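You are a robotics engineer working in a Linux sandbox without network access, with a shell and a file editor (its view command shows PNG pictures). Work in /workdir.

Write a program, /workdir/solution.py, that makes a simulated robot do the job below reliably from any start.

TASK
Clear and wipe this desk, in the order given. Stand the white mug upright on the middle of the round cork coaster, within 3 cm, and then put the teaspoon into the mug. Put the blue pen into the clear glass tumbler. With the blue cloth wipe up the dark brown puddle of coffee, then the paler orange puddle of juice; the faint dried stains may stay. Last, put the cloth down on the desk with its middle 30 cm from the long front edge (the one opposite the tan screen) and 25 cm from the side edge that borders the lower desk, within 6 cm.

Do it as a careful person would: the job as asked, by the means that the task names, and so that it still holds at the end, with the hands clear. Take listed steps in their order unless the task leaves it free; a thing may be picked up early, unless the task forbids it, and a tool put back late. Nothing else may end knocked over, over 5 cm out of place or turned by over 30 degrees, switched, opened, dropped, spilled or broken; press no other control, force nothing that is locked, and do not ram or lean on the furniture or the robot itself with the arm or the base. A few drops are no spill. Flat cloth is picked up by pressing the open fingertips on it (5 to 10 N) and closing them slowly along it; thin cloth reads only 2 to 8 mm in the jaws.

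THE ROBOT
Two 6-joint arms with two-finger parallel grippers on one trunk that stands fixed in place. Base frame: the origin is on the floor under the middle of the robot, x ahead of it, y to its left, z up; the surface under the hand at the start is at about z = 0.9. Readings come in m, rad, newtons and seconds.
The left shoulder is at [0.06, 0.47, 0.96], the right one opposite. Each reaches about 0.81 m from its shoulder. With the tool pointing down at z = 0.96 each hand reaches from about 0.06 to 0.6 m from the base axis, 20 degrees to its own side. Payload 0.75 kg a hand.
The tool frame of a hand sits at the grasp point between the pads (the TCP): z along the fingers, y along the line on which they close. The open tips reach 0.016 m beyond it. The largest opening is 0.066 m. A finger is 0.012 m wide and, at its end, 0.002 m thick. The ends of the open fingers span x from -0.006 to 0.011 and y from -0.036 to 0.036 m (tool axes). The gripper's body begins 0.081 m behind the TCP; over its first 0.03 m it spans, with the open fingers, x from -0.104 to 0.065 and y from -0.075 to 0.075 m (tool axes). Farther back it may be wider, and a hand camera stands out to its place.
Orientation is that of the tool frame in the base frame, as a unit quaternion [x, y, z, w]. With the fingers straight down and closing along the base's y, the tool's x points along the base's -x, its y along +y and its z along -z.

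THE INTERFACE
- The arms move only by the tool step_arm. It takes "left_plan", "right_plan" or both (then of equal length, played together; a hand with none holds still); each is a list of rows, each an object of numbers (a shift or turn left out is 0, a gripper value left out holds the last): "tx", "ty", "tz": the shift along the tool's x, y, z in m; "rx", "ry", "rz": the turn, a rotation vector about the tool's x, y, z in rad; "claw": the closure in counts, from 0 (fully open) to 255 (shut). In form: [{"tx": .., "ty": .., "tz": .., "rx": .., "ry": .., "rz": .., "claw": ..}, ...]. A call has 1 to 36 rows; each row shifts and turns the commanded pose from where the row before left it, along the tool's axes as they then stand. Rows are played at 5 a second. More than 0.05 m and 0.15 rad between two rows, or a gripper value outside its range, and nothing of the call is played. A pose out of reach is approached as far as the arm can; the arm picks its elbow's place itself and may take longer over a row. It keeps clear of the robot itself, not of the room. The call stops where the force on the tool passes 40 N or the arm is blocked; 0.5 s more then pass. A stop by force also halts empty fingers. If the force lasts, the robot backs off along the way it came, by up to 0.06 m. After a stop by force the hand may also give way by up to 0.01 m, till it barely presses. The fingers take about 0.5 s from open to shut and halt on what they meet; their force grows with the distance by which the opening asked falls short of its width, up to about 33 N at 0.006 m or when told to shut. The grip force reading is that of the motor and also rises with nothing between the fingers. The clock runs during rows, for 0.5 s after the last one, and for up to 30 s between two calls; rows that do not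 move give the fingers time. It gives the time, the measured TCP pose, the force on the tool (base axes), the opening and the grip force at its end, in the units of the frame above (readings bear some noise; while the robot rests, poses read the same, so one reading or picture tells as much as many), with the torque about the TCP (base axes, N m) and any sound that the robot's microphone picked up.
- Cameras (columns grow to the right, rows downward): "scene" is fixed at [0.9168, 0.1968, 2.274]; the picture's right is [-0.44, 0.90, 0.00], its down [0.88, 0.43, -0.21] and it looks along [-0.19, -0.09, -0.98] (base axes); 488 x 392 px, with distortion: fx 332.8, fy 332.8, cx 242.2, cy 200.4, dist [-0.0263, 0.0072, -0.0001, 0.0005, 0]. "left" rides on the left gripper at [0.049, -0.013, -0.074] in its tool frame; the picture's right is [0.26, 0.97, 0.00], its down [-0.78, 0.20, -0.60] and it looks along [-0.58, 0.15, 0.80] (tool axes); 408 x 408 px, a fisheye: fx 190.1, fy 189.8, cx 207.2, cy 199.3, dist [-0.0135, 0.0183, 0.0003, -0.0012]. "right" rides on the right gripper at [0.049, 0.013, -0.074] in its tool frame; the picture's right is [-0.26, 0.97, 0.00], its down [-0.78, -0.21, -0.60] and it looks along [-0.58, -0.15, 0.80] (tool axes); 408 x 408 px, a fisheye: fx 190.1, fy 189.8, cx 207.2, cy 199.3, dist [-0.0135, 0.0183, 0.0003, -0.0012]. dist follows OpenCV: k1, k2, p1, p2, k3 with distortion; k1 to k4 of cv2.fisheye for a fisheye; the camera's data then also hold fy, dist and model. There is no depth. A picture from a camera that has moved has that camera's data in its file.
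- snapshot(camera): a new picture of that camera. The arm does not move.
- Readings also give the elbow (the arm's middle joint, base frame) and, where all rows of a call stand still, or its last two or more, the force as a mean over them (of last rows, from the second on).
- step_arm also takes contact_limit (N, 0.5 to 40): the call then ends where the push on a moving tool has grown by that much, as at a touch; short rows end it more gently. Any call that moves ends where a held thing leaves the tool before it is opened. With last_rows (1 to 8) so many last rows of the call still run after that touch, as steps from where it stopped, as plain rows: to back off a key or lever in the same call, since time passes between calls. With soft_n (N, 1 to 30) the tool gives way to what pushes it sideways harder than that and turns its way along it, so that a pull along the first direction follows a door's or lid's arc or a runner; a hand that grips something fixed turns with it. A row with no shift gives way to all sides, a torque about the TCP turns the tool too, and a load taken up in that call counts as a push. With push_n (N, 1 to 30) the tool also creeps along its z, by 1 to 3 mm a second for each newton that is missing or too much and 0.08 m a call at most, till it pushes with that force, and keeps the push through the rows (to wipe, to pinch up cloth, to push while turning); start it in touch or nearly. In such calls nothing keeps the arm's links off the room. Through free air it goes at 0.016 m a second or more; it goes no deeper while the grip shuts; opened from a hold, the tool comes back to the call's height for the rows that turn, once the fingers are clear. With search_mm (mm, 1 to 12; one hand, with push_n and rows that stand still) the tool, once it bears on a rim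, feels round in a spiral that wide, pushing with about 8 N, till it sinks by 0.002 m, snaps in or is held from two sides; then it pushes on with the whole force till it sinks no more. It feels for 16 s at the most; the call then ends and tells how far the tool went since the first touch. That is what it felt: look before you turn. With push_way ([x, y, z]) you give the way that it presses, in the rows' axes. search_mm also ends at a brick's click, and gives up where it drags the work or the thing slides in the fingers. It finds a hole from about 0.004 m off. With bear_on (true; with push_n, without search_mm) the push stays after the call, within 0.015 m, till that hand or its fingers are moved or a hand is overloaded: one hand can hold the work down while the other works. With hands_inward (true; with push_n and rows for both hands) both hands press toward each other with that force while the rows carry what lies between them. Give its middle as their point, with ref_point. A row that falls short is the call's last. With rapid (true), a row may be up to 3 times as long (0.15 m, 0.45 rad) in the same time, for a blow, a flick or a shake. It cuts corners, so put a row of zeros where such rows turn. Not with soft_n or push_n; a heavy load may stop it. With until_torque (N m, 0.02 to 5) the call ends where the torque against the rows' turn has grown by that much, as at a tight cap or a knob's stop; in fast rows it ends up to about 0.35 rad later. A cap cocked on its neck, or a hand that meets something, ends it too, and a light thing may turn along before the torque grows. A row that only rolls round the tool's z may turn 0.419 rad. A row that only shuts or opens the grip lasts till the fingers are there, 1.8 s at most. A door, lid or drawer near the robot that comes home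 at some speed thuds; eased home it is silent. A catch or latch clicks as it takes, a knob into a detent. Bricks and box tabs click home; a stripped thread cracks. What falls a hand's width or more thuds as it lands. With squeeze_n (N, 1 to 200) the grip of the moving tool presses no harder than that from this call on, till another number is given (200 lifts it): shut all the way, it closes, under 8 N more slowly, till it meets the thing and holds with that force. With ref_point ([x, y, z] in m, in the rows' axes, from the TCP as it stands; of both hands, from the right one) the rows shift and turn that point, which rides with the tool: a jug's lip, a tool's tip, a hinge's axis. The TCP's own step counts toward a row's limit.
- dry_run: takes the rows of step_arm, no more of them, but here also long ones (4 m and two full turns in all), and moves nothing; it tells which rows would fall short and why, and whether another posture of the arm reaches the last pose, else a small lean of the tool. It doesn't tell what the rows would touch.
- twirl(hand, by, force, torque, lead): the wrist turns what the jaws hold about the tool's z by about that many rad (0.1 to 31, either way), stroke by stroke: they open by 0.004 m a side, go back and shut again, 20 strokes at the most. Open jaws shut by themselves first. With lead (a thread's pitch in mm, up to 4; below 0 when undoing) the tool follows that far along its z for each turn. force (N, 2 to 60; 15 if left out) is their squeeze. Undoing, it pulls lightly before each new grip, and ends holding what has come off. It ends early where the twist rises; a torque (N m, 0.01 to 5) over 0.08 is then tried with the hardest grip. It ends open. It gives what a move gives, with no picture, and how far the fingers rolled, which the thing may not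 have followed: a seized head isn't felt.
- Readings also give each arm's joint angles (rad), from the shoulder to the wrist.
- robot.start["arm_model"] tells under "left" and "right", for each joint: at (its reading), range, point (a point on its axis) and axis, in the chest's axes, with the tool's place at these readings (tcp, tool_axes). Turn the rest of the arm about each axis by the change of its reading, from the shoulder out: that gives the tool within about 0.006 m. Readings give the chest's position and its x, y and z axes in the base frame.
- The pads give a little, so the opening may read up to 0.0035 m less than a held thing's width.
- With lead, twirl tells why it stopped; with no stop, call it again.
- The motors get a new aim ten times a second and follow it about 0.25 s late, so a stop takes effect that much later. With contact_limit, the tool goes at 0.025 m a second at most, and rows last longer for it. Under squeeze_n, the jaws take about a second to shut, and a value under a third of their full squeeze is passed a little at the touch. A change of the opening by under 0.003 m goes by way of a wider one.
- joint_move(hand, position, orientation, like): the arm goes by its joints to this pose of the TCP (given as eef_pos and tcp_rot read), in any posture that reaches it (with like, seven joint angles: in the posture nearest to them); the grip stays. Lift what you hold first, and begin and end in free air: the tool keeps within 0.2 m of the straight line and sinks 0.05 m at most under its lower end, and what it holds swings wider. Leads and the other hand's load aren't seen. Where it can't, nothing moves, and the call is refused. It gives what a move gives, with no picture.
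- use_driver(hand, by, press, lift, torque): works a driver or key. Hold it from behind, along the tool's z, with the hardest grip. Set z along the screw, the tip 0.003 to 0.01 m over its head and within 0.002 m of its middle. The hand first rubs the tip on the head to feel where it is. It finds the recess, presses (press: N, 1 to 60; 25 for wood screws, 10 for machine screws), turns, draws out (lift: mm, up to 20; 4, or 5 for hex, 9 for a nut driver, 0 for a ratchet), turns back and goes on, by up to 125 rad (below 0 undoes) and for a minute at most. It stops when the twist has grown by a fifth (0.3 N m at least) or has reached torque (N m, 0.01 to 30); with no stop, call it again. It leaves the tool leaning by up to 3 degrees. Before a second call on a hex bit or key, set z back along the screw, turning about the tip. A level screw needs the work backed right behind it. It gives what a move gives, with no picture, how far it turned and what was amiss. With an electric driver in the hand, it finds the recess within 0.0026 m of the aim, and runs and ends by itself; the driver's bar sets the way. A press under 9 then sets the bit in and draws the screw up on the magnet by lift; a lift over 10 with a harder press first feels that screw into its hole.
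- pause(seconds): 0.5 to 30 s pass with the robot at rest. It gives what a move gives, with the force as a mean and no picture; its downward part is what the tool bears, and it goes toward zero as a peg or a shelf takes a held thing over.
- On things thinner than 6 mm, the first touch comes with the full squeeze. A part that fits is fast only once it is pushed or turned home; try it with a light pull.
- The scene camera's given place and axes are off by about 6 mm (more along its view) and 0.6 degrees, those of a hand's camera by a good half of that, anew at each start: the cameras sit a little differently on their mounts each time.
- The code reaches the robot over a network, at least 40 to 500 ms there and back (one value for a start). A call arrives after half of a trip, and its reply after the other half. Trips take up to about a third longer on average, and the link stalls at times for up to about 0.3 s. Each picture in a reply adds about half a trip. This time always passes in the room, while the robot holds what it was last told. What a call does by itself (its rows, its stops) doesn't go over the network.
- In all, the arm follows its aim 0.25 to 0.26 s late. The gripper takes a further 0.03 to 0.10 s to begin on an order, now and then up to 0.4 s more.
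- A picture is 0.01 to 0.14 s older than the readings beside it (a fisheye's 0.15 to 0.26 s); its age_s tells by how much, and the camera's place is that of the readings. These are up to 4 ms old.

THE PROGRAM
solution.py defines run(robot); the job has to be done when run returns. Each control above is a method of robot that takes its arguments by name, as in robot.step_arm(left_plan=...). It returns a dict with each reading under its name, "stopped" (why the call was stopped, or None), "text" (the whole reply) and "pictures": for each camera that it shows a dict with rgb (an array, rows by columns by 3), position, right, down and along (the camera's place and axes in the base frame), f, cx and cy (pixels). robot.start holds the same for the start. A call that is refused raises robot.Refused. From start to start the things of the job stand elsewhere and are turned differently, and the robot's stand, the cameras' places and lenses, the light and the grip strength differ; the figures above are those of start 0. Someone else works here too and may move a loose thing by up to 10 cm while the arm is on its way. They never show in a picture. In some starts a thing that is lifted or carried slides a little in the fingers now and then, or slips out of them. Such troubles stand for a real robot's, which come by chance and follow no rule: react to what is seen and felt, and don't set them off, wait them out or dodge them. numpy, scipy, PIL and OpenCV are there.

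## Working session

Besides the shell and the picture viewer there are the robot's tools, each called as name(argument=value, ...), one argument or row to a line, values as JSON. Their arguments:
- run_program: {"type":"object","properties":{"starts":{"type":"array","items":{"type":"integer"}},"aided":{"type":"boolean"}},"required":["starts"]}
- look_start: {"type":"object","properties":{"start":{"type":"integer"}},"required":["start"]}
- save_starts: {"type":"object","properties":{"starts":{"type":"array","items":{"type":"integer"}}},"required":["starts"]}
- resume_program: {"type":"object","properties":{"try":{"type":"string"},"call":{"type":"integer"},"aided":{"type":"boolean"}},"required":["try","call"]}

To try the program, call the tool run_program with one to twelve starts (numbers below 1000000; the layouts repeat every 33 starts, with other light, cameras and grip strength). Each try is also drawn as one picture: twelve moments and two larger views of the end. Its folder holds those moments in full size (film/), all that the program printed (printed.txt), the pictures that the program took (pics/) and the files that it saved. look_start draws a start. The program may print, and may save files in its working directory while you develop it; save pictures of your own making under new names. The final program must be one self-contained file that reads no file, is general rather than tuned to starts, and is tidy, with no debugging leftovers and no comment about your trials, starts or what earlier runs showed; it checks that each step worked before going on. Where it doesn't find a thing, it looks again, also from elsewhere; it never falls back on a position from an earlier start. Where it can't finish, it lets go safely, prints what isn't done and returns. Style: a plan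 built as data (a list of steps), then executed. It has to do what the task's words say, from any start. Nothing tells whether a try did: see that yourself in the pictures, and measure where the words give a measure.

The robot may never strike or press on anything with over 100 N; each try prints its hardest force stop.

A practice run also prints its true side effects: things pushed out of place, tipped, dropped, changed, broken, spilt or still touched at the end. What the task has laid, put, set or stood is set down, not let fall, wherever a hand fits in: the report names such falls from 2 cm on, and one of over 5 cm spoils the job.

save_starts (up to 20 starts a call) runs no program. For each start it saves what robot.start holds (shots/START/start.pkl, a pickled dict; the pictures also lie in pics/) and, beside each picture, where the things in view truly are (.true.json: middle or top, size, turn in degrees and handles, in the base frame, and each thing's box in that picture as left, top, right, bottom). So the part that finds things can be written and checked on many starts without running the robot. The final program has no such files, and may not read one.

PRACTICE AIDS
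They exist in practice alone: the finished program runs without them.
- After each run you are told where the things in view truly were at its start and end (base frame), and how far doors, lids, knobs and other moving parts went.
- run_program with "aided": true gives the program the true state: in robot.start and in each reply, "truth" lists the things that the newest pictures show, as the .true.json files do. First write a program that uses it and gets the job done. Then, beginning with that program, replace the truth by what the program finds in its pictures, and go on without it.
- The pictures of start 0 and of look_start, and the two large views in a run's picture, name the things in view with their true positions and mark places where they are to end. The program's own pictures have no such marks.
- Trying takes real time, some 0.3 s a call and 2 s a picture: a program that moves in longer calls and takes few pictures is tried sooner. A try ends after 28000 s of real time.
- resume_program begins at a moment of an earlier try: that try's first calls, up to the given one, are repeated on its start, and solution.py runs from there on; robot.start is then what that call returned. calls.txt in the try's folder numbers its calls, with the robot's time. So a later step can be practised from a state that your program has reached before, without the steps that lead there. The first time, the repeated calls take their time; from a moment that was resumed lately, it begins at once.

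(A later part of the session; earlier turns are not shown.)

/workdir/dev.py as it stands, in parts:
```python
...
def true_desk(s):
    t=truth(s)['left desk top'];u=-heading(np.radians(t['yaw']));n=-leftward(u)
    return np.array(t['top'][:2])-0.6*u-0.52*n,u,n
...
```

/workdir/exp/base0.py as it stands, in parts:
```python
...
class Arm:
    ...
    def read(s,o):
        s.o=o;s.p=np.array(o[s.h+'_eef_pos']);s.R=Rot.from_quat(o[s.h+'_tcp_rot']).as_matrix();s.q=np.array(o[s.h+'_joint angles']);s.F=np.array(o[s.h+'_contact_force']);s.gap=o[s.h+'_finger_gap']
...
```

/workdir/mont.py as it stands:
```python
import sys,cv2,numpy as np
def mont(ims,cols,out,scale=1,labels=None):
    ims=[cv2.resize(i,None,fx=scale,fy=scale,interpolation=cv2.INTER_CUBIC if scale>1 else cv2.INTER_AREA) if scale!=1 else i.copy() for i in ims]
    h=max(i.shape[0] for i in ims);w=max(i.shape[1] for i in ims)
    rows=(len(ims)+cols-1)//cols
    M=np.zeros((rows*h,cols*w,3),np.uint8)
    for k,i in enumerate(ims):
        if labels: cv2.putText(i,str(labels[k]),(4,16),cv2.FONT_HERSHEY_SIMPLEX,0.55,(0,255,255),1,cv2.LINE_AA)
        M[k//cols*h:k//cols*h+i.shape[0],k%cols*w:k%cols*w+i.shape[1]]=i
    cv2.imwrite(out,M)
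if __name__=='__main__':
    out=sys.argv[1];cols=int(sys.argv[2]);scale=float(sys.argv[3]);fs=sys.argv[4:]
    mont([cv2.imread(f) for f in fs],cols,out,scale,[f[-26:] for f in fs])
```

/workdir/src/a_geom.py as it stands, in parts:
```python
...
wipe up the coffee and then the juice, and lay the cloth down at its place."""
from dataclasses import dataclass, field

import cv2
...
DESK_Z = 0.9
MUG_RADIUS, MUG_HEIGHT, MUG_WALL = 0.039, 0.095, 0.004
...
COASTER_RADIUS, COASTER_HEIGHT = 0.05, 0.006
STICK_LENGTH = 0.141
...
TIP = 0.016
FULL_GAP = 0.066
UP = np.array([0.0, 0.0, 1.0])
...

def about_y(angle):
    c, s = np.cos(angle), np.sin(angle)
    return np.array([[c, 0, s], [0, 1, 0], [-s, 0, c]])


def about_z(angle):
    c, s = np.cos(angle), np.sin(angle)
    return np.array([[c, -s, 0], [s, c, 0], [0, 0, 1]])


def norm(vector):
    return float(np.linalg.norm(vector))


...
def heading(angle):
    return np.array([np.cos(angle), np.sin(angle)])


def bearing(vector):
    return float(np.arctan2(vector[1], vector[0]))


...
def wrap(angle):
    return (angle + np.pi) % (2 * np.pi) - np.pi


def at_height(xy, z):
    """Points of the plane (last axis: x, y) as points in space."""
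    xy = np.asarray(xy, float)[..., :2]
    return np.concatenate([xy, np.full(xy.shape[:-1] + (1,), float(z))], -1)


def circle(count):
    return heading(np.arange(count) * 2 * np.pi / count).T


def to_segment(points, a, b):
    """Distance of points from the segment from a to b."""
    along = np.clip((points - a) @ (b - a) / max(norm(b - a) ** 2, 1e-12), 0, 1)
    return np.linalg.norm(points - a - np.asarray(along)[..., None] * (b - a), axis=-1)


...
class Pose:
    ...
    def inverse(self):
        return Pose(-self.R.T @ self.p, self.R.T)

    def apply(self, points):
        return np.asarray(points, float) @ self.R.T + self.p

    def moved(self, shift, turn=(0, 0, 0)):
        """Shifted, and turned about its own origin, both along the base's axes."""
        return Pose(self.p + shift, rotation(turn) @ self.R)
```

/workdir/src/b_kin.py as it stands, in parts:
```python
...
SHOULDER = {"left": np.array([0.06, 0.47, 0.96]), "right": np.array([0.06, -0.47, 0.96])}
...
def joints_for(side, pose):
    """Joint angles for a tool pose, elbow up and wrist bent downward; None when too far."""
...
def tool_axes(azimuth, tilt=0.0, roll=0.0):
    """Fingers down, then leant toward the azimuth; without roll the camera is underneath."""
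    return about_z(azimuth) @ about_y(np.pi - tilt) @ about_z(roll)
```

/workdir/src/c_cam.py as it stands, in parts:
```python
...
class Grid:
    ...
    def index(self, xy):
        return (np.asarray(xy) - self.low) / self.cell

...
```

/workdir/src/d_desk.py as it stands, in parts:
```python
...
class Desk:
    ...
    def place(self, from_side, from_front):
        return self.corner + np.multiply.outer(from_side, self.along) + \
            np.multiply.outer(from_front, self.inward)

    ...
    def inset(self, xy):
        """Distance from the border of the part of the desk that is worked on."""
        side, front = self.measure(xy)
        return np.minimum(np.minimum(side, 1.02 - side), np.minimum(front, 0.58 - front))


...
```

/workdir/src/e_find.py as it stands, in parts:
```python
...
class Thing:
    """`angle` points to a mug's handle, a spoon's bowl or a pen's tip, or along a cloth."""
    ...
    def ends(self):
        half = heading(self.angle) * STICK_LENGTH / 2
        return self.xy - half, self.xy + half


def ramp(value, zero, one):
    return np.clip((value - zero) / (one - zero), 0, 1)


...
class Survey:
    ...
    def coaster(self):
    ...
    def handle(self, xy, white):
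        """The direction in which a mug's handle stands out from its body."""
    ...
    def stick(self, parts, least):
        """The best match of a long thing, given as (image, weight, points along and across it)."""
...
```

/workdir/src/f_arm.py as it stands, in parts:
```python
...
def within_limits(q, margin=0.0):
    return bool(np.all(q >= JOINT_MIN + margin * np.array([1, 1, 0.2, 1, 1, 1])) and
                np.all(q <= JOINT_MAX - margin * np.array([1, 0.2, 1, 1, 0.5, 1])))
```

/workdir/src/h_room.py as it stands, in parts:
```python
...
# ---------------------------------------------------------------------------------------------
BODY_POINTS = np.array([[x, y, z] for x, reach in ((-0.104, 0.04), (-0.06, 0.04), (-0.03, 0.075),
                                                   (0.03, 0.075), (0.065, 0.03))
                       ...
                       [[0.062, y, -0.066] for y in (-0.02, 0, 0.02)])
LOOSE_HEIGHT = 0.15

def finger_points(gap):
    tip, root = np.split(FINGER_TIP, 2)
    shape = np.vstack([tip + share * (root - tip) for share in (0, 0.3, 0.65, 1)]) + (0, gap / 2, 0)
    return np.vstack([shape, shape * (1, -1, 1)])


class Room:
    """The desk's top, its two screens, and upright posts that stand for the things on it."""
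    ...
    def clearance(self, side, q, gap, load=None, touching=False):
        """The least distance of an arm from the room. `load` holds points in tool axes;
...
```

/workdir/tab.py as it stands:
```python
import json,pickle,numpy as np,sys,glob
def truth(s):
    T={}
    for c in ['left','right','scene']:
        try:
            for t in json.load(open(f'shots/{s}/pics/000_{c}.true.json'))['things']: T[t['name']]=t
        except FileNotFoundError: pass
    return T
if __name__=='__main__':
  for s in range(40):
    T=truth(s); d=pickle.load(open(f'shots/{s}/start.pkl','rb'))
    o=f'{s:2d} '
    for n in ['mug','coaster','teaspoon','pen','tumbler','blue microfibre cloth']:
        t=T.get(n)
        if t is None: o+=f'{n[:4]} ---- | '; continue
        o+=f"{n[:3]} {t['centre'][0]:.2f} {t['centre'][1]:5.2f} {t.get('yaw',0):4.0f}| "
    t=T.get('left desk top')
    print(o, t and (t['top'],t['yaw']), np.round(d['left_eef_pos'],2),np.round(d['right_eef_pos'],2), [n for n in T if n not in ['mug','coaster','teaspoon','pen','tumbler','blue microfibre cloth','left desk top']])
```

View /workdir/v/a.png

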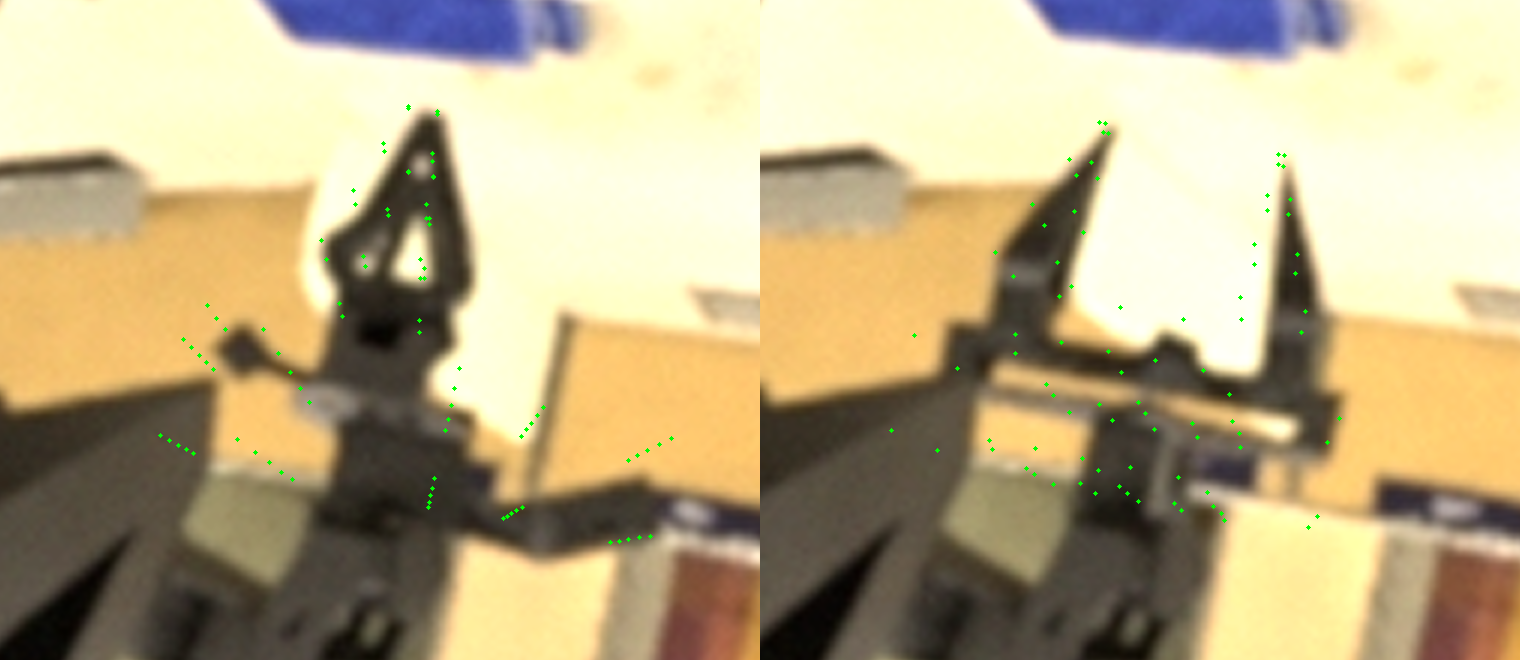

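```bash
cd /workdir; python - <<'E'
s=open('src/h_room.py').read()
a=s.index('BODY_POINTS');b=s.index('LOOSE_HEIGHT =')
s=s[:a]+'''BODY_POINTS = np.array([[x, y, z] for x, half_width, depths in (
    (-0.104, 0.025, (-0.09, -0.125)), (-0.065, 0.025, (-0.095, -0.13)), (-0.03, 0.072, (-0.078, -0.11)),
    (0.03, 0.072, (-0.078, -0.11)), (0.062, 0.022, (-0.068, -0.088)))
    for y in np.linspace(-half_width, half_width, 5) for z in depths])
'''+s[b:]
open('src/h_room.py','w').write(s)
s=open('src/a_geom.py').read()
s=s.replace('''def about_y(''','''def about_x(angle):
    c, s = np.cos(angle), np.sin(angle)
    return np.array([[1, 0, 0], [0, c, -s], [0, s, c]])


def about_y(''')
s=s.replace("from dataclasses import dataclass, field\n","from dataclasses import dataclass, field, replace\nfrom functools import cache, partial\nfrom itertools import product\n")
open('src/a_geom.py','w').write(s)
E
cat > src/i_grips.py <<'E'
# ---------------------------------------------------------------------------------------------
# Choosing grips
# ---------------------------------------------------------------------------------------------
MUG_GAP, STICK_GAP = 0.04, 0.04
RIM_DEPTH = 0.026
GRIP_FROM_END = 0.024
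MUG_LOAD = np.vstack([at_height(MUG_RADIUS * circle(8), z) for z in (0, MUG_HEIGHT)] + [[0.078, 0, 0.04]])
STICK_LOAD = np.linspace((-STICK_LENGTH / 2, 0, 0), (STICK_LENGTH / 2, 0, 0), 6)


@dataclass
class Grip:
    """A way to take a thing: the tool's pose, the thing's pose in the tool, and the tool's
    poses on the way to where it lets go."""
    side: str
    grasp: Pose
    held: Pose
    gap: float
    cost: float
    delivery: tuple = ()


def strain(room, side, poses, gap, load=None):
    """How awkward these tool poses are for an arm; infinite where one cannot be taken."""
    postures = []
    for pose in poses:
        q = joints_for(side, pose)
        if q is None or not within_limits(q, 0.05) or (postures and np.abs(q - postures[-1]).max() > 1.2):
            return np.inf
        postures.append(q)
    clear = min(room.clearance(side, q, gap, load, touching=True) for q in postures)
    q = np.array(postures)
    awkward = 1.5 * ramp(q[:, 2], 0.9, 0.31) ** 2 + ramp(q[:, 4], 0.6, 0.08) ** 2 + \
        0.5 * ramp(q[:, 4], 1.95, 2.17) + 0.25 * np.abs(q[:, 3]) + 0.04 * np.abs(q[:, 5])
    return np.inf if clear < 0.008 else awkward.max() + 2 * ramp(clear, 0.03, 0.008) ** 2


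def backed_off(pose, back=0.03, up=0.04):
    return pose.moved(up * UP - back * pose.R[:, 2])


def cheapest(grips, deliver):
    """The grip that costs least together with its delivery, or None."""
    best = None
    for grip in sorted((grip for grip in grips if np.isfinite(grip.cost)), key=lambda grip: grip.cost):
        if best and grip.cost >= best.cost:
            break
        cost, delivery = deliver(grip)
        if grip.cost + cost < (best.cost if best else np.inf):
            best = replace(grip, cost=grip.cost + cost, delivery=delivery)
    return best


def upright(thing, z=DESK_Z):
    return Pose(at_height(thing.xy, z), about_z(thing.angle))


def mug_grips(room, side, mug):
    """Pinches of the rim, with one finger inside, away from the handle."""
    for spot, way, tilt, roll in product(np.radians(np.arange(60, 301, 15)), (1, -1),
                                         np.radians([0, 15, 28, 40, 50]), (0, np.pi)):
        R = tool_axes(spot + way * np.pi / 2, tilt, roll)
        pinch = at_height((MUG_RADIUS - MUG_WALL / 2) * heading(spot), MUG_HEIGHT - RIM_DEPTH / 2)
        on_mug = Pose(pinch - R @ (0.004, 0, TIP - RIM_DEPTH / 2 / np.cos(tilt / 1.5)), R)
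        grasp = upright(mug) @ on_mug
        cost = 0.5 * tilt + 0.1 * roll + 0.6 * ramp(abs(wrap(spot)), 1.9, 1.0)
        yield Grip(side, grasp, on_mug.inverse(), MUG_GAP,
                   cost + strain(room, side, (backed_off(grasp), grasp), MUG_GAP))


def stand_at(room, grip, xy, z):
    """The cost and the tool's poses for standing the gripped mug there."""
    options, now = [], bearing((grip.grasp @ grip.held).R[:, 0])
    for turn in np.radians(np.arange(-75, 76, 15)):
        mug = Thing(xy - 0.005 * heading(now + turn), now + turn)
        down = upright(mug, z) @ grip.held.inverse()
        poses = (down.moved(0.025 * UP), down)
        options.append((0.2 * abs(turn) + strain(room, grip.side, (backed_off(down), *poses), MUG_GAP,
                                                 grip.held.apply(MUG_LOAD)), poses))
    return min(options, key=lambda option: option[0])


def stick_grips(room, side, stick, reverse_cost):
    """Grips near one end of a lying stick. Jaws that are set askew turn it as they shut."""
    for reverse, tilt, roll, skew, lean in product(
            (0, 1), np.radians([-48, -38, -25, -12, 0, 12, 25, 38, 48]), (0, np.pi),
            np.radians([0, -15, 15, -30, 30, -42, 42]), LEANS):
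        ahead = stick.angle + np.pi * reverse
        R = about_z(ahead + skew) @ about_x(lean) @ tool_axes(0, tilt, roll)
        spot = at_height(stick.xy - (STICK_LENGTH / 2 - GRIP_FROM_END) * heading(ahead), DESK_Z + 0.005)
        grasp = Pose(spot - R @ (0.004, 0, TIP - 0.005), R)
        grasp = grasp.moved((DESK_Z - grasp.apply(finger_points(0.01))[:, 2].min()) * UP)
        taken = Pose(spot + at_height((STICK_LENGTH / 2 - GRIP_FROM_END) * heading(ahead + skew), 0),
                     about_z(ahead + skew))
        gap = STICK_GAP + (FULL_GAP - STICK_GAP) * ramp(abs(skew), 0.1, 0.7)
        cost = reverse * reverse_cost + 0.3 * abs(tilt) + 3 * skew ** 2 + 12 * lean ** 2
        yield Grip(side, grasp, grasp.inverse() @ taken, gap,
                   cost + strain(room, side, (backed_off(grasp), grasp), gap))

LEANS=(0,)
def insert_into(room, grip, cup, floor):
    """The cost and the tool's poses for standing the gripped stick in a cup: over it and in it."""
    options, toward = [], bearing(cup.xy - SHOULDER[grip.side][:2])
    for swing, lean, flip in product(np.radians(np.arange(-80, 81, 16)), np.radians([0, -10, 10, -19, 19]),
                                     (0, np.pi)):
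        R = about_z(toward + swing) @ about_y(np.pi / 2 - lean) @ about_x(flip)
        way = R[:, 0] / -R[2, 0]
        middle = at_height(cup.xy, DESK_Z + 0.06)
        poses = tuple(Pose(middle + way * (middle[2] - z) - R[:, 0] * STICK_LENGTH / 2, R) @ grip.held.inverse()
                      for z in (DESK_Z + MUG_HEIGHT + 0.02, floor))
        options.append((8 * lean ** 2 + strain(room, grip.side, (*poses, backed_off(poses[1], 0.05, 0.02)),
                                               0.03), poses))
    return min(options, key=lambda option: option[0])


E
cat > exp/feas.py <<'E'
exec(open('/workdir/dev.py').read())
def true_things(s):
    T=truth(s);F={}
    for k,n in (('mug','mug'),('coaster','coaster'),('spoon','teaspoon'),('pen','pen'),('tumbler','tumbler')):
        a=np.radians(T[n]['yaw']);F[k]=Thing(np.array(T[n]['centre'][:2])-(0.019*heading(a) if k=='mug' else 0),a)
    c=np.array(T['blue microfibre cloth']['corners'])[:,:2]
    F['cloth']=Thing(c.mean(0),0,1,np.vstack([np.linspace(c[i],c[(i+1)%4],40) for i in range(4)]))
    c,u,n=true_desk(s)
    return Desk(c,u,True),F
def desc(g):
    if g is None: return 'NONE'
    z=g.grasp.R[:,2];q=joints_for(g.side,g.grasp);q2=joints_for(g.side,g.delivery[-1])
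    return f"{g.side[0]} c{g.cost:.1f} t{np.degrees(np.arccos(-z[2])):.0f} b{np.degrees(np.arctan2(g.held.R[0,0],g.held.R[2,0])):.0f} t2={np.degrees(np.arccos(-g.delivery[-1].R[2,2])):.0f} q5 {q[5]:.1f}>{q2[5]:.1f} q3 {q[3]:.1f}>{q2[3]:.1f}"
if __name__=='__main__':
  for s in range(33):
    D,F=true_things(s);t=time.time()
    room=Room(D,F,('mug',))
    g=cheapest([g for h in SHOULDER for g in mug_grips(room,h,F['mug'])],lambda g:stand_at(room,g,F['coaster'].xy,0.906))
    o=f'{s:2d} mug {g and g.side[0]} {g.cost if g else 0:.1f} t{np.degrees(np.arccos(-g.grasp.R[2,2])) if g else 0:.0f} {time.time()-t:.1f}s'
    F['mug']=Thing(F['coaster'].xy,F['mug'].angle-0.2)
    for k,cup,rc in (('spoon','mug',50),('pen','tumbler',0)):
        room=Room(D,F,(k,));t=time.time();C={}
        def dl(g):
            key=(g.side,*np.round(g.held.R.ravel(),2))
            if key not in C: C[key]=insert_into(room,g,F[cup],0.908)
            return C[key]
        G=[g for h in SHOULDER for g in stick_grips(room,h,F[k],rc)]
        g=cheapest(G,dl)
        o+=f' | {k} {desc(g)} [{min(x.cost%50 if x.cost<99 else 99 for x in G):.1f}] {time.time()-t:.1f}s'
        F[cup].filled=True;F.pop(k)
    print(o,flush=True)
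E
python exp/feas.py
```

```text
 0 mug r 0.5 t40 0.2s | spoon l c1.7 t12 b-78 t2=88 q5 -0.7>1.2 q3 0.1>1.9 [0.1] 0.3s | pen l c1.1 t38 b52 t2=52 q5 2.7>0.0 q3 0.3>-0.0 [0.7] 0.2s
 1 mug r 0.3 t28 0.3s | spoon r c51.0 t38 b-52 t2=52 q5 0.4>2.3 q3 -0.3>0.7 [0.4] 0.4s | pen NONE [99.0] 0.1s
 2 mug r 2.5 t50 0.2s | spoon l c51.5 t25 b-65 t2=75 q5 -0.6>2.0 q3 0.3>1.1 [0.2] 0.2s | pen l c0.8 t25 b-65 t2=65 q5 -0.3>2.1 q3 0.1>0.9 [0.2] 0.1s
 3 mug r 0.3 t15 0.3s | spoon r c3.8 t12 b-102 t2=83 q5 -2.0>-1.2 q3 -0.2>-1.5 [0.1] 0.5s | pen l c1.4 t38 b-52 t2=62 q5 0.2>2.3 q3 -0.1>0.7 [0.4] 0.1s
 4 mug r 0.3 t28 0.2s | spoon r c2.9 t38 b-52 t2=52 q5 1.4>-2.4 q3 -0.7>-0.6 [0.2] 0.4s | pen l c0.7 t12 b-78 t2=78 q5 0.4>1.3 q3 -0.1>1.5 [0.1] 0.4s
 5 mug r 1.5 t50 0.2s | spoon NONE [0.2] 0.1s | pen l c0.8 t25 b-65 t2=65 q5 -0.5>1.7 q3 0.2>1.2 [0.2] 0.2s
 6 mug r 0.4 t28 0.3s | spoon l c1.1 t12 b-78 t2=78 q5 0.4>1.6 q3 -0.1>1.4 [0.1] 0.2s | pen l c1.2 t12 b78 t2=78 q5 1.8>1.6 q3 0.2>-1.5 [0.3] 0.2s
 7 mug r 0.2 t15 0.3s | spoon r c1.9 t38 b-52 t2=52 q5 1.4>1.7 q3 -0.7>0.9 [0.2] 0.4s | pen l c3.6 t38 b52 t2=62 q5 -2.1>0.0 q3 -0.6>-0.0 [2.8] 0.1s
 8 mug r 0.2 t15 0.3s | spoon r c51.0 t38 b-52 t2=52 q5 1.5>-1.9 q3 -0.7>-0.9 [0.1] 0.6s | pen l c0.7 t38 b-52 t2=52 q5 -0.3>2.4 q3 0.2>0.6 [0.3] 0.1s
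 9 mug l 0.0 t0 0.2s | spoon l c0.7 t12 b78 t2=78 q5 -0.5>-2.1 q3 -0.1>1.2 [0.0] 0.9s | pen l c0.6 t12 b-78 t2=78 q5 0.3>1.0 q3 -0.1>1.2 [0.1] 0.6s
10 mug r 0.9 t50 0.3s | spoon l c1.2 t12 b-78 t2=78 q5 0.4>-1.6 q3 -0.1>-1.4 [0.1] 0.4s | pen l c0.9 t25 b65 t2=65 q5 1.6>0.0 q3 0.4>-0.0 [0.2] 0.4s
11 mug r 0.2 t15 0.2s | spoon l c5.8 t12 b-102 t2=92 q5 -2.9>-0.7 q3 -0.0>-2.3 [0.1] 0.3s | pen l c0.8 t25 b65 t2=65 q5 2.8>0.0 q3 0.1>-0.0 [0.1] 0.2s
12 mug r 0.2 t0 0.3s | spoon r c1.9 t38 b-52 t2=52 q5 1.3>1.5 q3 -0.6>0.9 [0.2] 0.2s | pen l c0.8 t25 b65 t2=65 q5 -2.3>-1.0 q3 -0.3>0.9 [0.2] 0.2s
13 mug r 1.0 t50 0.2s | spoon l c1.4 t25 b-65 t2=75 q5 -0.8>-1.8 q3 0.3>-1.3 [0.0] 0.4s | pen l c0.9 t12 b-78 t2=78 q5 -0.6>-1.4 q3 0.1>-1.6 [0.1] 0.2s
14 mug r 0.5 t40 0.1s | spoon r c50.8 t25 b-65 t2=65 q5 0.2>1.8 q3 -0.1>1.1 [0.2] 0.2s | pen l c0.9 t25 b65 t2=65 q5 2.7>-1.1 q3 0.2>0.9 [0.3] 0.1s
15 mug r 0.3 t28 0.2s | spoon r c0.8 t38 b-52 t2=52 q5 -0.6>-2.3 q3 0.4>-0.6 [0.3] 0.2s | pen NONE [3.1] 0.1s
16 mug r 0.6 t40 0.2s | spoon r c0.7 t12 b-78 t2=78 q5 -0.1>1.3 q3 0.0>1.6 [0.0] 0.4s | pen l c0.7 t12 b-78 t2=78 q5 0.0>1.2 q3 -0.0>1.7 [0.1] 0.3s
17 mug r 0.3 t28 0.2s | spoon l c52.6 t25 b-65 t2=75 q5 -0.2>1.7 q3 0.1>1.3 [1.1] 0.2s | pen l c0.7 t12 b-78 t2=78 q5 -0.3>1.4 q3 0.1>1.5 [0.1] 0.2s
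18 mug r 0.3 t28 0.2s | spoon r c3.9 t48 b-42 t2=42 q5 1.2>-2.6 q3 -0.8>-0.4 [0.3] 0.2s | pen l c0.8 t25 b65 t2=65 q5 -2.7>1.0 q3 -0.2>-0.9 [0.2] 0.2s
19 mug r 0.3 t28 0.3s | spoon r c3.3 t25 b-65 t2=65 q5 -1.0>-1.5 q3 0.4>-1.2 [0.2] 0.3s | pen l c1.1 t25 b65 t2=65 q5 2.9>0.0 q3 0.1>-0.0 [0.2] 0.1s
20 mug r 1.2 t50 0.4s | spoon l c3.5 t38 b52 t2=71 q5 -2.9>0.0 q3 -0.2>-0.0 [0.8] 0.3s | pen l c0.7 t25 b-65 t2=65 q5 -0.2>1.7 q3 0.1>1.2 [0.2] 0.2s
21 mug r 1.2 t50 0.2s | spoon r c5.4 t48 b-42 t2=61 q5 0.9>-2.3 q3 -0.6>-0.7 [0.1] 0.2s | pen l c0.7 t25 b-65 t2=65 q5 -0.3>1.7 q3 0.1>1.2 [0.2] 0.2s
22 mug r 0.3 t28 0.2s | spoon l c1.6 t12 b-78 t2=88 q5 0.1>-1.2 q3 -0.0>-1.9 [0.1] 0.2s | pen l c0.9 t12 b-78 t2=78 q5 -0.7>-1.4 q3 0.1>-1.7 [0.1] 0.3s
23 mug r 0.2 t15 0.2s | spoon l c1.6 t12 b-78 t2=88 q5 0.1>1.2 q3 -0.0>1.9 [0.1] 0.2s | pen l c1.9 t38 b52 t2=52 q5 -2.3>0.0 q3 -0.5>-0.0 [1.6] 0.1s
24 mug r 0.2 t15 0.3s | spoon r c0.7 t12 b78 t2=78 q5 -0.6>-1.9 q3 -0.1>1.4 [0.0] 0.7s | pen r c1.0 t25 b-65 t2=65 q5 0.5>-1.3 q3 -0.2>-1.2 [0.4] 0.4s
25 mug r 0.6 t40 0.2s | spoon r c3.0 t38 b-52 t2=52 q5 -0.9>2.5 q3 0.5>0.5 [0.1] 0.2s | pen NONE [99.0] 0.0s
26 mug r 0.2 t15 0.3s | spoon r c2.7 t12 b-102 t2=83 q5 -2.1>-1.2 q3 -0.2>-1.4 [0.1] 0.5s | pen l c1.0 t25 b65 t2=65 q5 2.8>1.0 q3 0.1>-0.9 [0.3] 0.2s
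27 mug r 0.8 t50 0.3s | spoon l c3.6 t25 b65 t2=75 q5 2.0>-1.4 q3 0.4>1.3 [0.2] 0.3s | pen l c0.7 t25 b-65 t2=65 q5 -0.1>1.6 q3 0.1>1.2 [0.1] 0.2s
28 mug r 0.2 t15 0.2s | spoon l c3.3 t25 b-65 t2=84 q5 -0.1>-1.5 q3 0.0>-1.6 [0.9] 0.2s | pen l c1.2 t38 b-52 t2=62 q5 -0.1>-1.9 q3 0.1>-1.0 [0.2] 0.1s
29 mug r 0.2 t15 0.3s | spoon r c50.9 t38 b-52 t2=52 q5 1.4>-1.7 q3 -0.7>-0.9 [0.2] 0.5s | pen l c1.3 t38 b-52 t2=62 q5 -0.4>2.3 q3 0.3>0.7 [0.2] 0.1s
30 mug r 0.3 t28 0.3s | spoon r c1.1 t12 b-78 t2=78 q5 -1.4>-1.2 q3 0.2>-1.5 [0.2] 0.5s | pen l c3.1 t38 b52 t2=62 q5 -1.9>0.0 q3 -0.6>0.0 [1.6] 0.1s
31 mug r 0.3 t28 0.3s | spoon r c0.9 t25 b-65 t2=65 q5 -1.2>1.5 q3 0.4>1.2 [0.1] 0.3s | pen NONE [99.0] 0.1s
32 mug r 0.0 t0 0.3s | spoon r c4.6 t12 b-102 t2=83 q5 2.7>-1.1 q3 0.1>-1.4 [0.1] 0.4s | pen l c1.7 t38 b-52 t2=52 q5 0.9>2.3 q3 -0.5>0.7 [0.5] 0.3s
```

```bash
cd /workdir; python - <<'E'
s=open('src/i_grips.py').read()
a=s.index('def stick_grips')
s=s[:a]+'''def stick_grip(room, side, stick, reverse, from_end, tilt, roll, skew=0.0, lean=0.0):
    """A grip of a lying stick, so far from its trailing end. Jaws set askew turn it as they shut."""
    ahead, behind = stick.angle + np.pi * reverse, STICK_LENGTH / 2 - from_end
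    R = about_z(ahead + skew) @ about_x(lean) @ tool_axes(0, tilt, roll)
    spot = at_height(stick.xy - behind * heading(ahead), DESK_Z + 0.005)
    grasp = Pose(spot - R @ (0.004, 0, TIP - 0.005), R)
    grasp = grasp.moved((DESK_Z - grasp.apply(FINGER_ENDS)[:, 2].min()) * UP)
    taken = Pose(spot + at_height(behind * heading(ahead + skew), 0), about_z(ahead + skew))
    gap = STICK_GAP + (FULL_GAP - STICK_GAP) * ramp(abs(skew), 0.1, 0.7)
    cost = 0.3 * abs(tilt) + 3 * skew ** 2 + 20 * lean ** 2 + ramp(from_end, 0.02, 0.008)
    return Grip(side, grasp, grasp.inverse() @ taken, gap,
                cost + strain(room, side, (backed_off(grasp), grasp), gap))


def insert_into(room, grip, cup):
    """The cost and the tool's poses for standing the gripped stick in a cup: over it and in it."""
    options, toward = [], bearing(cup.xy - SHOULDER[grip.side][:2])
    for swing, lean, flip in product(np.radians(np.arange(-80, 81, 16)), np.radians([0, -10, 10, -19, 19]),
                                     (0, np.pi)):
        R = about_z(toward + swing) @ about_y(np.pi / 2 - lean) @ about_x(flip)
        way, middle = R[:, 0] / -R[2, 0], at_height(cup.xy, DESK_Z + 0.06)
        poses = tuple(Pose(middle + way * (middle[2] - z) - R[:, 0] * STICK_LENGTH / 2, R) @ grip.held.inverse()
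                      for z in (DESK_Z + MUG_HEIGHT + 0.02, DESK_Z + CUP_FLOOR))
        options.append((8 * lean ** 2 + strain(room, grip.side, (*poses, backed_off(poses[1], 0.05, 0.02)),
                                               0.03), poses))
    return min(options, key=lambda option: option[0])


def plan_mug(room, mug, coaster):
    return cheapest([grip for side in SHOULDER for grip in mug_grips(room, side, mug)],
                    lambda grip: stand_at(room, grip, coaster.xy, DESK_Z + COASTER_HEIGHT))


def plan_stick(room, stick, cup, either_way, spots):
    """The best grip for putting a stick into a cup, and whether it leads there at once. If not,
    it lays the stick down at one of the free spots, from which that is easy."""
    @cache
    def insertion(side, tilt, roll):
        return insert_into(room, stick_grip(room, side, stick, 0, GRIP_FROM_END, tilt, roll), cup)

    def complete(lying, side, reverse, tilt, roll, skew=0.0):
        grip = stick_grip(room, side, lying, reverse, GRIP_FROM_END, tilt, roll, skew)
        cost, delivery = insertion(side, tilt, roll) if np.isfinite(grip.cost) else (0, ())
        return replace(grip, cost=grip.cost + cost, delivery=delivery)

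    def cost_of(grip):
        return grip.cost

    ways = (0, 1) if either_way else (0,)
    direct = min((complete(stick, *choice) for choice in product(
        SHOULDER, ways, STICK_TILTS, (0, np.pi), np.radians([0, -15, 15, -30, 30]))), key=cost_of)
    if direct.cost < EASY:
        return direct, True
    holds = sorted(product(SHOULDER, STICK_TILTS, (0, np.pi)), key=lambda hold: insertion(*hold)[0])
    holds = [hold for side in SHOULDER for hold in [h for h in holds if h[0] == side][:3]
             if np.isfinite(insertion(*hold)[0])]
    layings = sorted(((min((complete(lying, side, 0, tilt, roll).cost for side, tilt, roll in holds),
                           default=np.inf) + 2 * norm(lying.xy - stick.xy), i) for i, lying in enumerate(spots)))

    def lay_down(grip):
        best = (np.inf, ())
        for onward, i in layings:
            if onward >= min(best[0], direct.cost - 0.5):
                break
            for turn in ways:
                down = Pose(at_height(spots[i].xy, DESK_Z + 0.005),
                            about_z(spots[i].angle + np.pi * turn)) @ grip.held.inverse()
                poses = (backed_off(down, 0.01, 0.03), down)
                best = min(best, (onward + 0.5 * strain(room, grip.side, poses, 0.03, grip.held.apply(STICK_LOAD)),
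                                  poses), key=lambda option: option[0])
        return best

    rng, grips = np.random.default_rng(0), []
    for count in range(40000):
        side, roll = rng.choice(list(SHOULDER)), rng.choice((0, np.pi))
        from_end, tilt, skew, lean = rng.uniform((0.01, -1, -1, -1), (0.13 if either_way else 0.085, 1, 1, 1))
        daring = min(count / 4000, 1)
        grip = stick_grip(room, side, stick, 0, from_end, 0.93 * tilt, roll, 0.78 * daring * skew,
                          0.3 * daring * lean)
        if np.isfinite(grip.cost):
            grips.append(replace(grip, cost=grip.cost + ramp(from_end, 0.12, 0.132)))
        if len(grips) >= 60:
            break
    relay = cheapest(sorted(grips, key=cost_of)[:12], lay_down)
    if relay and relay.cost < direct.cost + 1:
        return relay, False
    return (direct if np.isfinite(direct.cost) else None), True


def free_spots(desk, things, name):
    """Places where a stick may be laid down, well on the desk and away from the other things."""
    keep_off = [(thing.outline, 0.03) for thing in things.values() if len(thing.outline)]
    keep_off += [(things[cup].xy[None], 0.1) for cup in ("mug", "tumbler") if cup in things]
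    keep_off += [(np.linspace(*things[other].ends(), 8), 0.05) for other in ("pen", "spoon")
                 if other in things and other != name]
    spots = [Thing(desk.place(side, front), angle) for side, front, angle in product(
        np.arange(0.15, 0.9, 0.04), np.arange(0.04, 0.36, 0.04), np.radians(np.arange(0, 360, 20)))]
    return [spot for spot in spots if desk.inset(np.array(spot.ends())).min() > 0.025 and
            all(to_segment(points, *spot.ends()).min() > apart for points, apart in keep_off)]


'''
s=s.replace("GRIP_FROM_END = 0.024\n","GRIP_FROM_END = 0.024\nCUP_FLOOR = 0.008\nEASY = 2.2\nSTICK_TILTS = tuple(np.radians([-12, 0, 12, 25, 38, 48]))\nFINGER_ENDS = finger_points(0.01)\n")
open('src/i_grips.py','w').write(s)
s=open('exp/feas.py').read()
a=s.index("if __name__")
s=s[:a]+'''
def d2(g):
    z=g.grasp.R[:,2];return f"{g.side[0]} c{g.cost:.1f} t{np.degrees(np.arccos(-z[2])):.0f} lean {np.degrees(np.arcsin(g.grasp.R[2,1])):.0f} s{g.held.inverse().p[0]:.3f}"
if __name__=='__main__':
  for s in map(int,sys.argv[1:]) if sys.argv[1:] else range(33):
    D,F=true_things(s);t=time.time();o=f'{s:2d}'
    F['mug']=Thing(F['coaster'].xy,F['mug'].angle-0.2)
    for k,cup in (('spoon','mug'),('pen','tumbler')):
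        room=Room(D,F,(k,));o+=f' | {k}'
        for _ in range(3):
            t=time.time()
            g,direct=plan_stick(room,F[k],F[cup],k=='pen',free_spots(D,F,k))
            if direct: o+=f' {desc(g)} {time.time()-t:.1f}s';break
            L=g.delivery[-1]@g.held;sk=np.degrees(wrap(bearing((g.grasp@g.held).R[:,0])-F[k].angle));F[k]=Thing(L.p[:2],bearing(L.R[:,0]))
            o+=f' RELAY {d2(g)} skew {sk:.0f} to {F[k].xy.round(2)} {np.degrees(F[k].angle):.0f} {time.time()-t:.1f}s ->'
        F[cup].filled=True;F.pop(k)
    print(o,flush=True)
'''
open('exp/feas.py','w').write(s)
E
(python exp/feas.py $(seq 0 16) > /tmp/f1 & python exp/feas.py $(seq 17 32) > /tmp/f2; wait); cat /tmp/f1 /tmp/f2
```

```text
 0 | spoon l c1.7 t12 b-78 t2=88 q5 -0.7>1.2 q3 0.1>1.9 0.3s | pen l c1.1 t38 b52 t2=52 q5 2.7>0.0 q3 0.3>-0.0 0.4s
 1 | spoon RELAY r c2.2 t20 lean 1 s0.008 skew -1 to [ 0.37 -0.13] -60 1.7s -> r c0.7 t12 b78 t2=78 q5 -1.1>1.8 q3 -0.2>-1.4 0.7s | pen NONE 5.9s
 2 | spoon RELAY l c1.5 t26 lean 1 s0.008 skew 3 to [ 0.45 -0.01] 80 1.2s -> r c0.9 t12 b-78 t2=78 q5 -0.6>1.4 q3 0.1>1.6 0.3s | pen l c0.8 t25 b-65 t2=65 q5 -0.3>2.1 q3 0.1>0.9 0.3s
 3 | spoon RELAY l c2.6 t40 lean 1 s0.008 skew -1 to [ 0.43 -0.09] 80 1.3s -> r c0.7 t12 b-78 t2=78 q5 -0.8>-1.3 q3 0.2>-1.4 0.7s | pen l c1.4 t38 b-52 t2=62 q5 0.2>2.3 q3 -0.1>0.7 0.3s
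 4 | spoon RELAY l c1.5 t32 lean -0 s-0.046 skew 0 to [ 0.45 -0.06] -20 1.6s -> r c0.8 t25 b65 t2=65 q5 -1.6>1.6 q3 -0.4>-1.2 0.7s | pen l c0.7 t12 b-78 t2=78 q5 0.4>1.3 q3 -0.1>1.5 0.5s
 5 | spoon RELAY l c1.8 t37 lean 1 s0.009 skew -2 to [ 0.45 -0.01] 80 1.2s -> r c0.9 t12 b-78 t2=78 q5 -0.6>1.3 q3 0.1>1.7 0.4s | pen l c0.8 t25 b-65 t2=65 q5 -0.5>1.7 q3 0.2>1.2 0.3s
 6 | spoon l c1.1 t12 b-78 t2=78 q5 0.4>1.6 q3 -0.1>1.4 0.4s | pen l c1.2 t12 b78 t2=78 q5 1.8>-1.6 q3 0.2>1.5 0.4s
 7 | spoon r c1.9 t38 b-52 t2=52 q5 1.4>1.7 q3 -0.7>0.9 0.5s | pen RELAY l c4.3 t40 lean 4 s0.054 skew -44 to [ 0.54 -0.04] 120 3.3s -> l c1.2 t25 b65 t2=65 q5 2.8>0.0 q3 0.1>-0.0 0.3s
 8 | spoon RELAY l c2.1 t27 lean -0 s-0.023 skew -1 to [0.43 0.04] 40 1.6s -> r c0.7 t12 b-78 t2=78 q5 0.3>-1.3 q3 -0.1>-1.4 0.6s | pen l c0.7 t38 b-52 t2=52 q5 -0.3>-2.4 q3 0.2>-0.6 0.3s
 9 | spoon l c0.7 t12 b78 t2=78 q5 -0.5>-2.1 q3 -0.1>1.2 0.8s | pen l c0.6 t12 b-78 t2=78 q5 0.3>1.0 q3 -0.1>1.2 0.8s
10 | spoon l c1.2 t12 b-78 t2=78 q5 0.4>-1.6 q3 -0.1>-1.4 0.6s | pen l c0.9 t25 b65 t2=65 q5 1.6>0.0 q3 0.4>-0.0 0.4s
11 | spoon RELAY l c2.0 t22 lean -1 s-0.018 skew -3 to [0.43 0.04] 40 1.6s -> r c0.7 t12 b-78 t2=78 q5 0.3>-1.2 q3 -0.1>-1.4 0.6s | pen l c0.8 t25 b65 t2=65 q5 2.8>0.0 q3 0.1>-0.0 0.3s
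12 | spoon r c1.9 t38 b-52 t2=52 q5 1.3>-1.5 q3 -0.6>-0.9 0.4s | pen l c0.8 t25 b65 t2=65 q5 -2.3>-1.0 q3 -0.3>0.9 0.4s
13 | spoon l c1.4 t25 b-65 t2=75 q5 -0.8>-1.8 q3 0.3>-1.3 0.3s | pen l c0.9 t12 b-78 t2=78 q5 -0.6>1.4 q3 0.1>1.6 0.3s
14 | spoon RELAY r c1.7 t35 lean 0 s0.010 skew -1 to [ 0.33 -0.12] 0 1.2s -> r c0.8 t12 b78 t2=78 q5 -1.9>-1.8 q3 -0.2>1.6 0.5s | pen l c0.9 t25 b65 t2=65 q5 2.7>1.1 q3 0.2>-0.9 0.3s
15 | spoon r c0.8 t38 b-52 t2=52 q5 -0.6>-2.3 q3 0.4>-0.6 0.4s | pen RELAY l c3.5 t45 lean 8 s-0.021 skew 31 to [0.57 0.06] 140 3.5s -> l c0.7 t25 b-65 t2=65 q5 -0.0>1.7 q3 0.0>1.2 0.4s
16 | spoon r c0.7 t12 b-78 t2=78 q5 -0.1>1.3 q3 0.0>1.6 0.5s | pen l c0.7 t12 b-78 t2=78 q5 0.0>-1.2 q3 -0.0>-1.7 0.4s
17 | spoon RELAY l c2.9 t33 lean 1 s-0.039 skew 5 to [0.43 0.04] 40 1.7s -> r c0.7 t12 b-78 t2=78 q5 0.3>-1.3 q3 -0.1>-1.4 0.6s | pen l c0.7 t12 b-78 t2=78 q5 -0.3>-1.4 q3 0.1>-1.5 0.5s
18 | spoon RELAY l c1.7 t18 lean 0 s-0.051 skew 0 to [0.47 0.01] 0 1.3s -> r c0.9 t38 b-52 t2=52 q5 1.4>-2.3 q3 -0.7>-0.7 0.6s | pen l c0.8 t25 b65 t2=65 q5 -2.7>-1.0 q3 -0.2>0.9 0.3s
19 | spoon RELAY l c1.5 t26 lean 1 s0.008 skew 3 to [0.46 0.01] 80 1.5s -> r c0.8 t25 b-65 t2=65 q5 -0.8>-1.5 q3 0.3>-1.2 0.5s | pen l c1.1 t25 b65 t2=65 q5 2.9>0.0 q3 0.1>-0.0 0.3s
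20 | spoon RELAY l c1.9 t23 lean 2 s-0.045 skew -3 to [ 0.4  -0.11] -40 1.6s -> r c0.8 t25 b65 t2=65 q5 -1.3>-0.0 q3 -0.4>0.0 0.5s | pen l c0.7 t25 b-65 t2=65 q5 -0.2>1.7 q3 0.1>1.2 0.4s
21 | spoon RELAY l c1.4 t4 lean -1 s-0.045 skew 1 to [0.47 0.08] 40 1.0s -> r c0.9 t25 b65 t2=65 q5 -2.8>-0.0 q3 -0.1>0.0 0.4s | pen l c0.7 t25 b-65 t2=65 q5 -0.3>1.7 q3 0.1>1.2 0.4s
22 | spoon l c1.6 t12 b-78 t2=88 q5 0.1>-1.2 q3 -0.0>-1.9 0.3s | pen l c0.9 t12 b-78 t2=78 q5 -0.7>-1.4 q3 0.1>-1.7 0.4s
23 | spoon l c1.6 t12 b-78 t2=88 q5 0.1>1.2 q3 -0.0>1.9 0.3s | pen l c1.9 t38 b52 t2=52 q5 -2.3>0.0 q3 -0.5>-0.0 0.3s
24 | spoon r c0.7 t12 b78 t2=78 q5 -0.6>-1.9 q3 -0.1>1.4 0.7s | pen r c1.0 t25 b-65 t2=65 q5 0.5>-1.3 q3 -0.2>-1.2 0.6s
25 | spoon RELAY l c1.2 t26 lean 1 s0.008 skew 3 to [0.47 0.02] 80 1.1s -> r c0.8 t25 b-65 t2=65 q5 -0.8>-1.8 q3 0.3>-1.1 0.4s | pen NONE 5.3s
26 | spoon RELAY r c1.7 t9 lean 0 s0.015 skew -0 to [ 0.4  -0.12] -0 1.4s -> r c0.7 t12 b-78 t2=78 q5 1.0>-1.2 q3 -0.2>-1.4 0.8s | pen l c1.0 t25 b65 t2=65 q5 2.8>1.0 q3 0.1>-0.9 0.3s
27 | spoon RELAY r c1.4 t30 lean 1 s-0.013 skew 3 to [ 0.4  -0.11] 140 2.1s -> r c0.8 t12 b78 t2=78 q5 1.3>-1.8 q3 0.2>1.6 0.5s | pen l c0.7 t25 b-65 t2=65 q5 -0.1>1.6 q3 0.1>1.2 0.4s
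28 | spoon RELAY l c2.4 t38 lean 0 s-0.051 skew 2 to [ 0.46 -0.05] -20 1.6s -> r c0.9 t25 b65 t2=65 q5 -1.7>1.8 q3 -0.4>-1.2 0.8s | pen l c1.2 t38 b-52 t2=62 q5 -0.1>1.9 q3 0.1>1.0 0.3s
29 | spoon RELAY l c2.0 t26 lean 1 s0.008 skew 3 to [0.46 0.01] 80 1.4s -> r c0.8 t25 b-65 t2=65 q5 -0.8>-1.4 q3 0.3>-1.2 0.5s | pen l c1.3 t38 b-52 t2=62 q5 -0.4>2.3 q3 0.3>0.7 0.3s
30 | spoon r c1.1 t12 b-78 t2=78 q5 -1.4>1.2 q3 0.2>1.5 0.5s | pen RELAY r c3.6 t41 lean 0 s-0.061 skew -3 to [ 0.49 -0.04] 60 2.9s -> r c0.9 t12 b-78 t2=78 q5 -0.3>-1.4 q3 0.1>-1.6 0.3s
31 | spoon r c0.9 t25 b-65 t2=65 q5 -1.2>1.5 q3 0.4>1.2 0.5s | pen RELAY r c8.1 t52 lean 15 s0.065 skew 2 to [0.54 0.04] -180 6.6s -> l c0.9 t38 b-52 t2=52 q5 1.2>2.3 q3 -0.6>0.6 0.4s
32 | spoon RELAY l c1.6 t19 lean -0 s-0.047 skew -0 to [ 0.42 -0.03] -0 1.6s -> r c0.7 t12 b-78 t2=78 q5 1.1>-1.2 q3 -0.2>-1.3 0.9s | pen l c1.7 t38 b-52 t2=52 q5 0.9>2.3 q3 -0.5>0.7 0.5s
```

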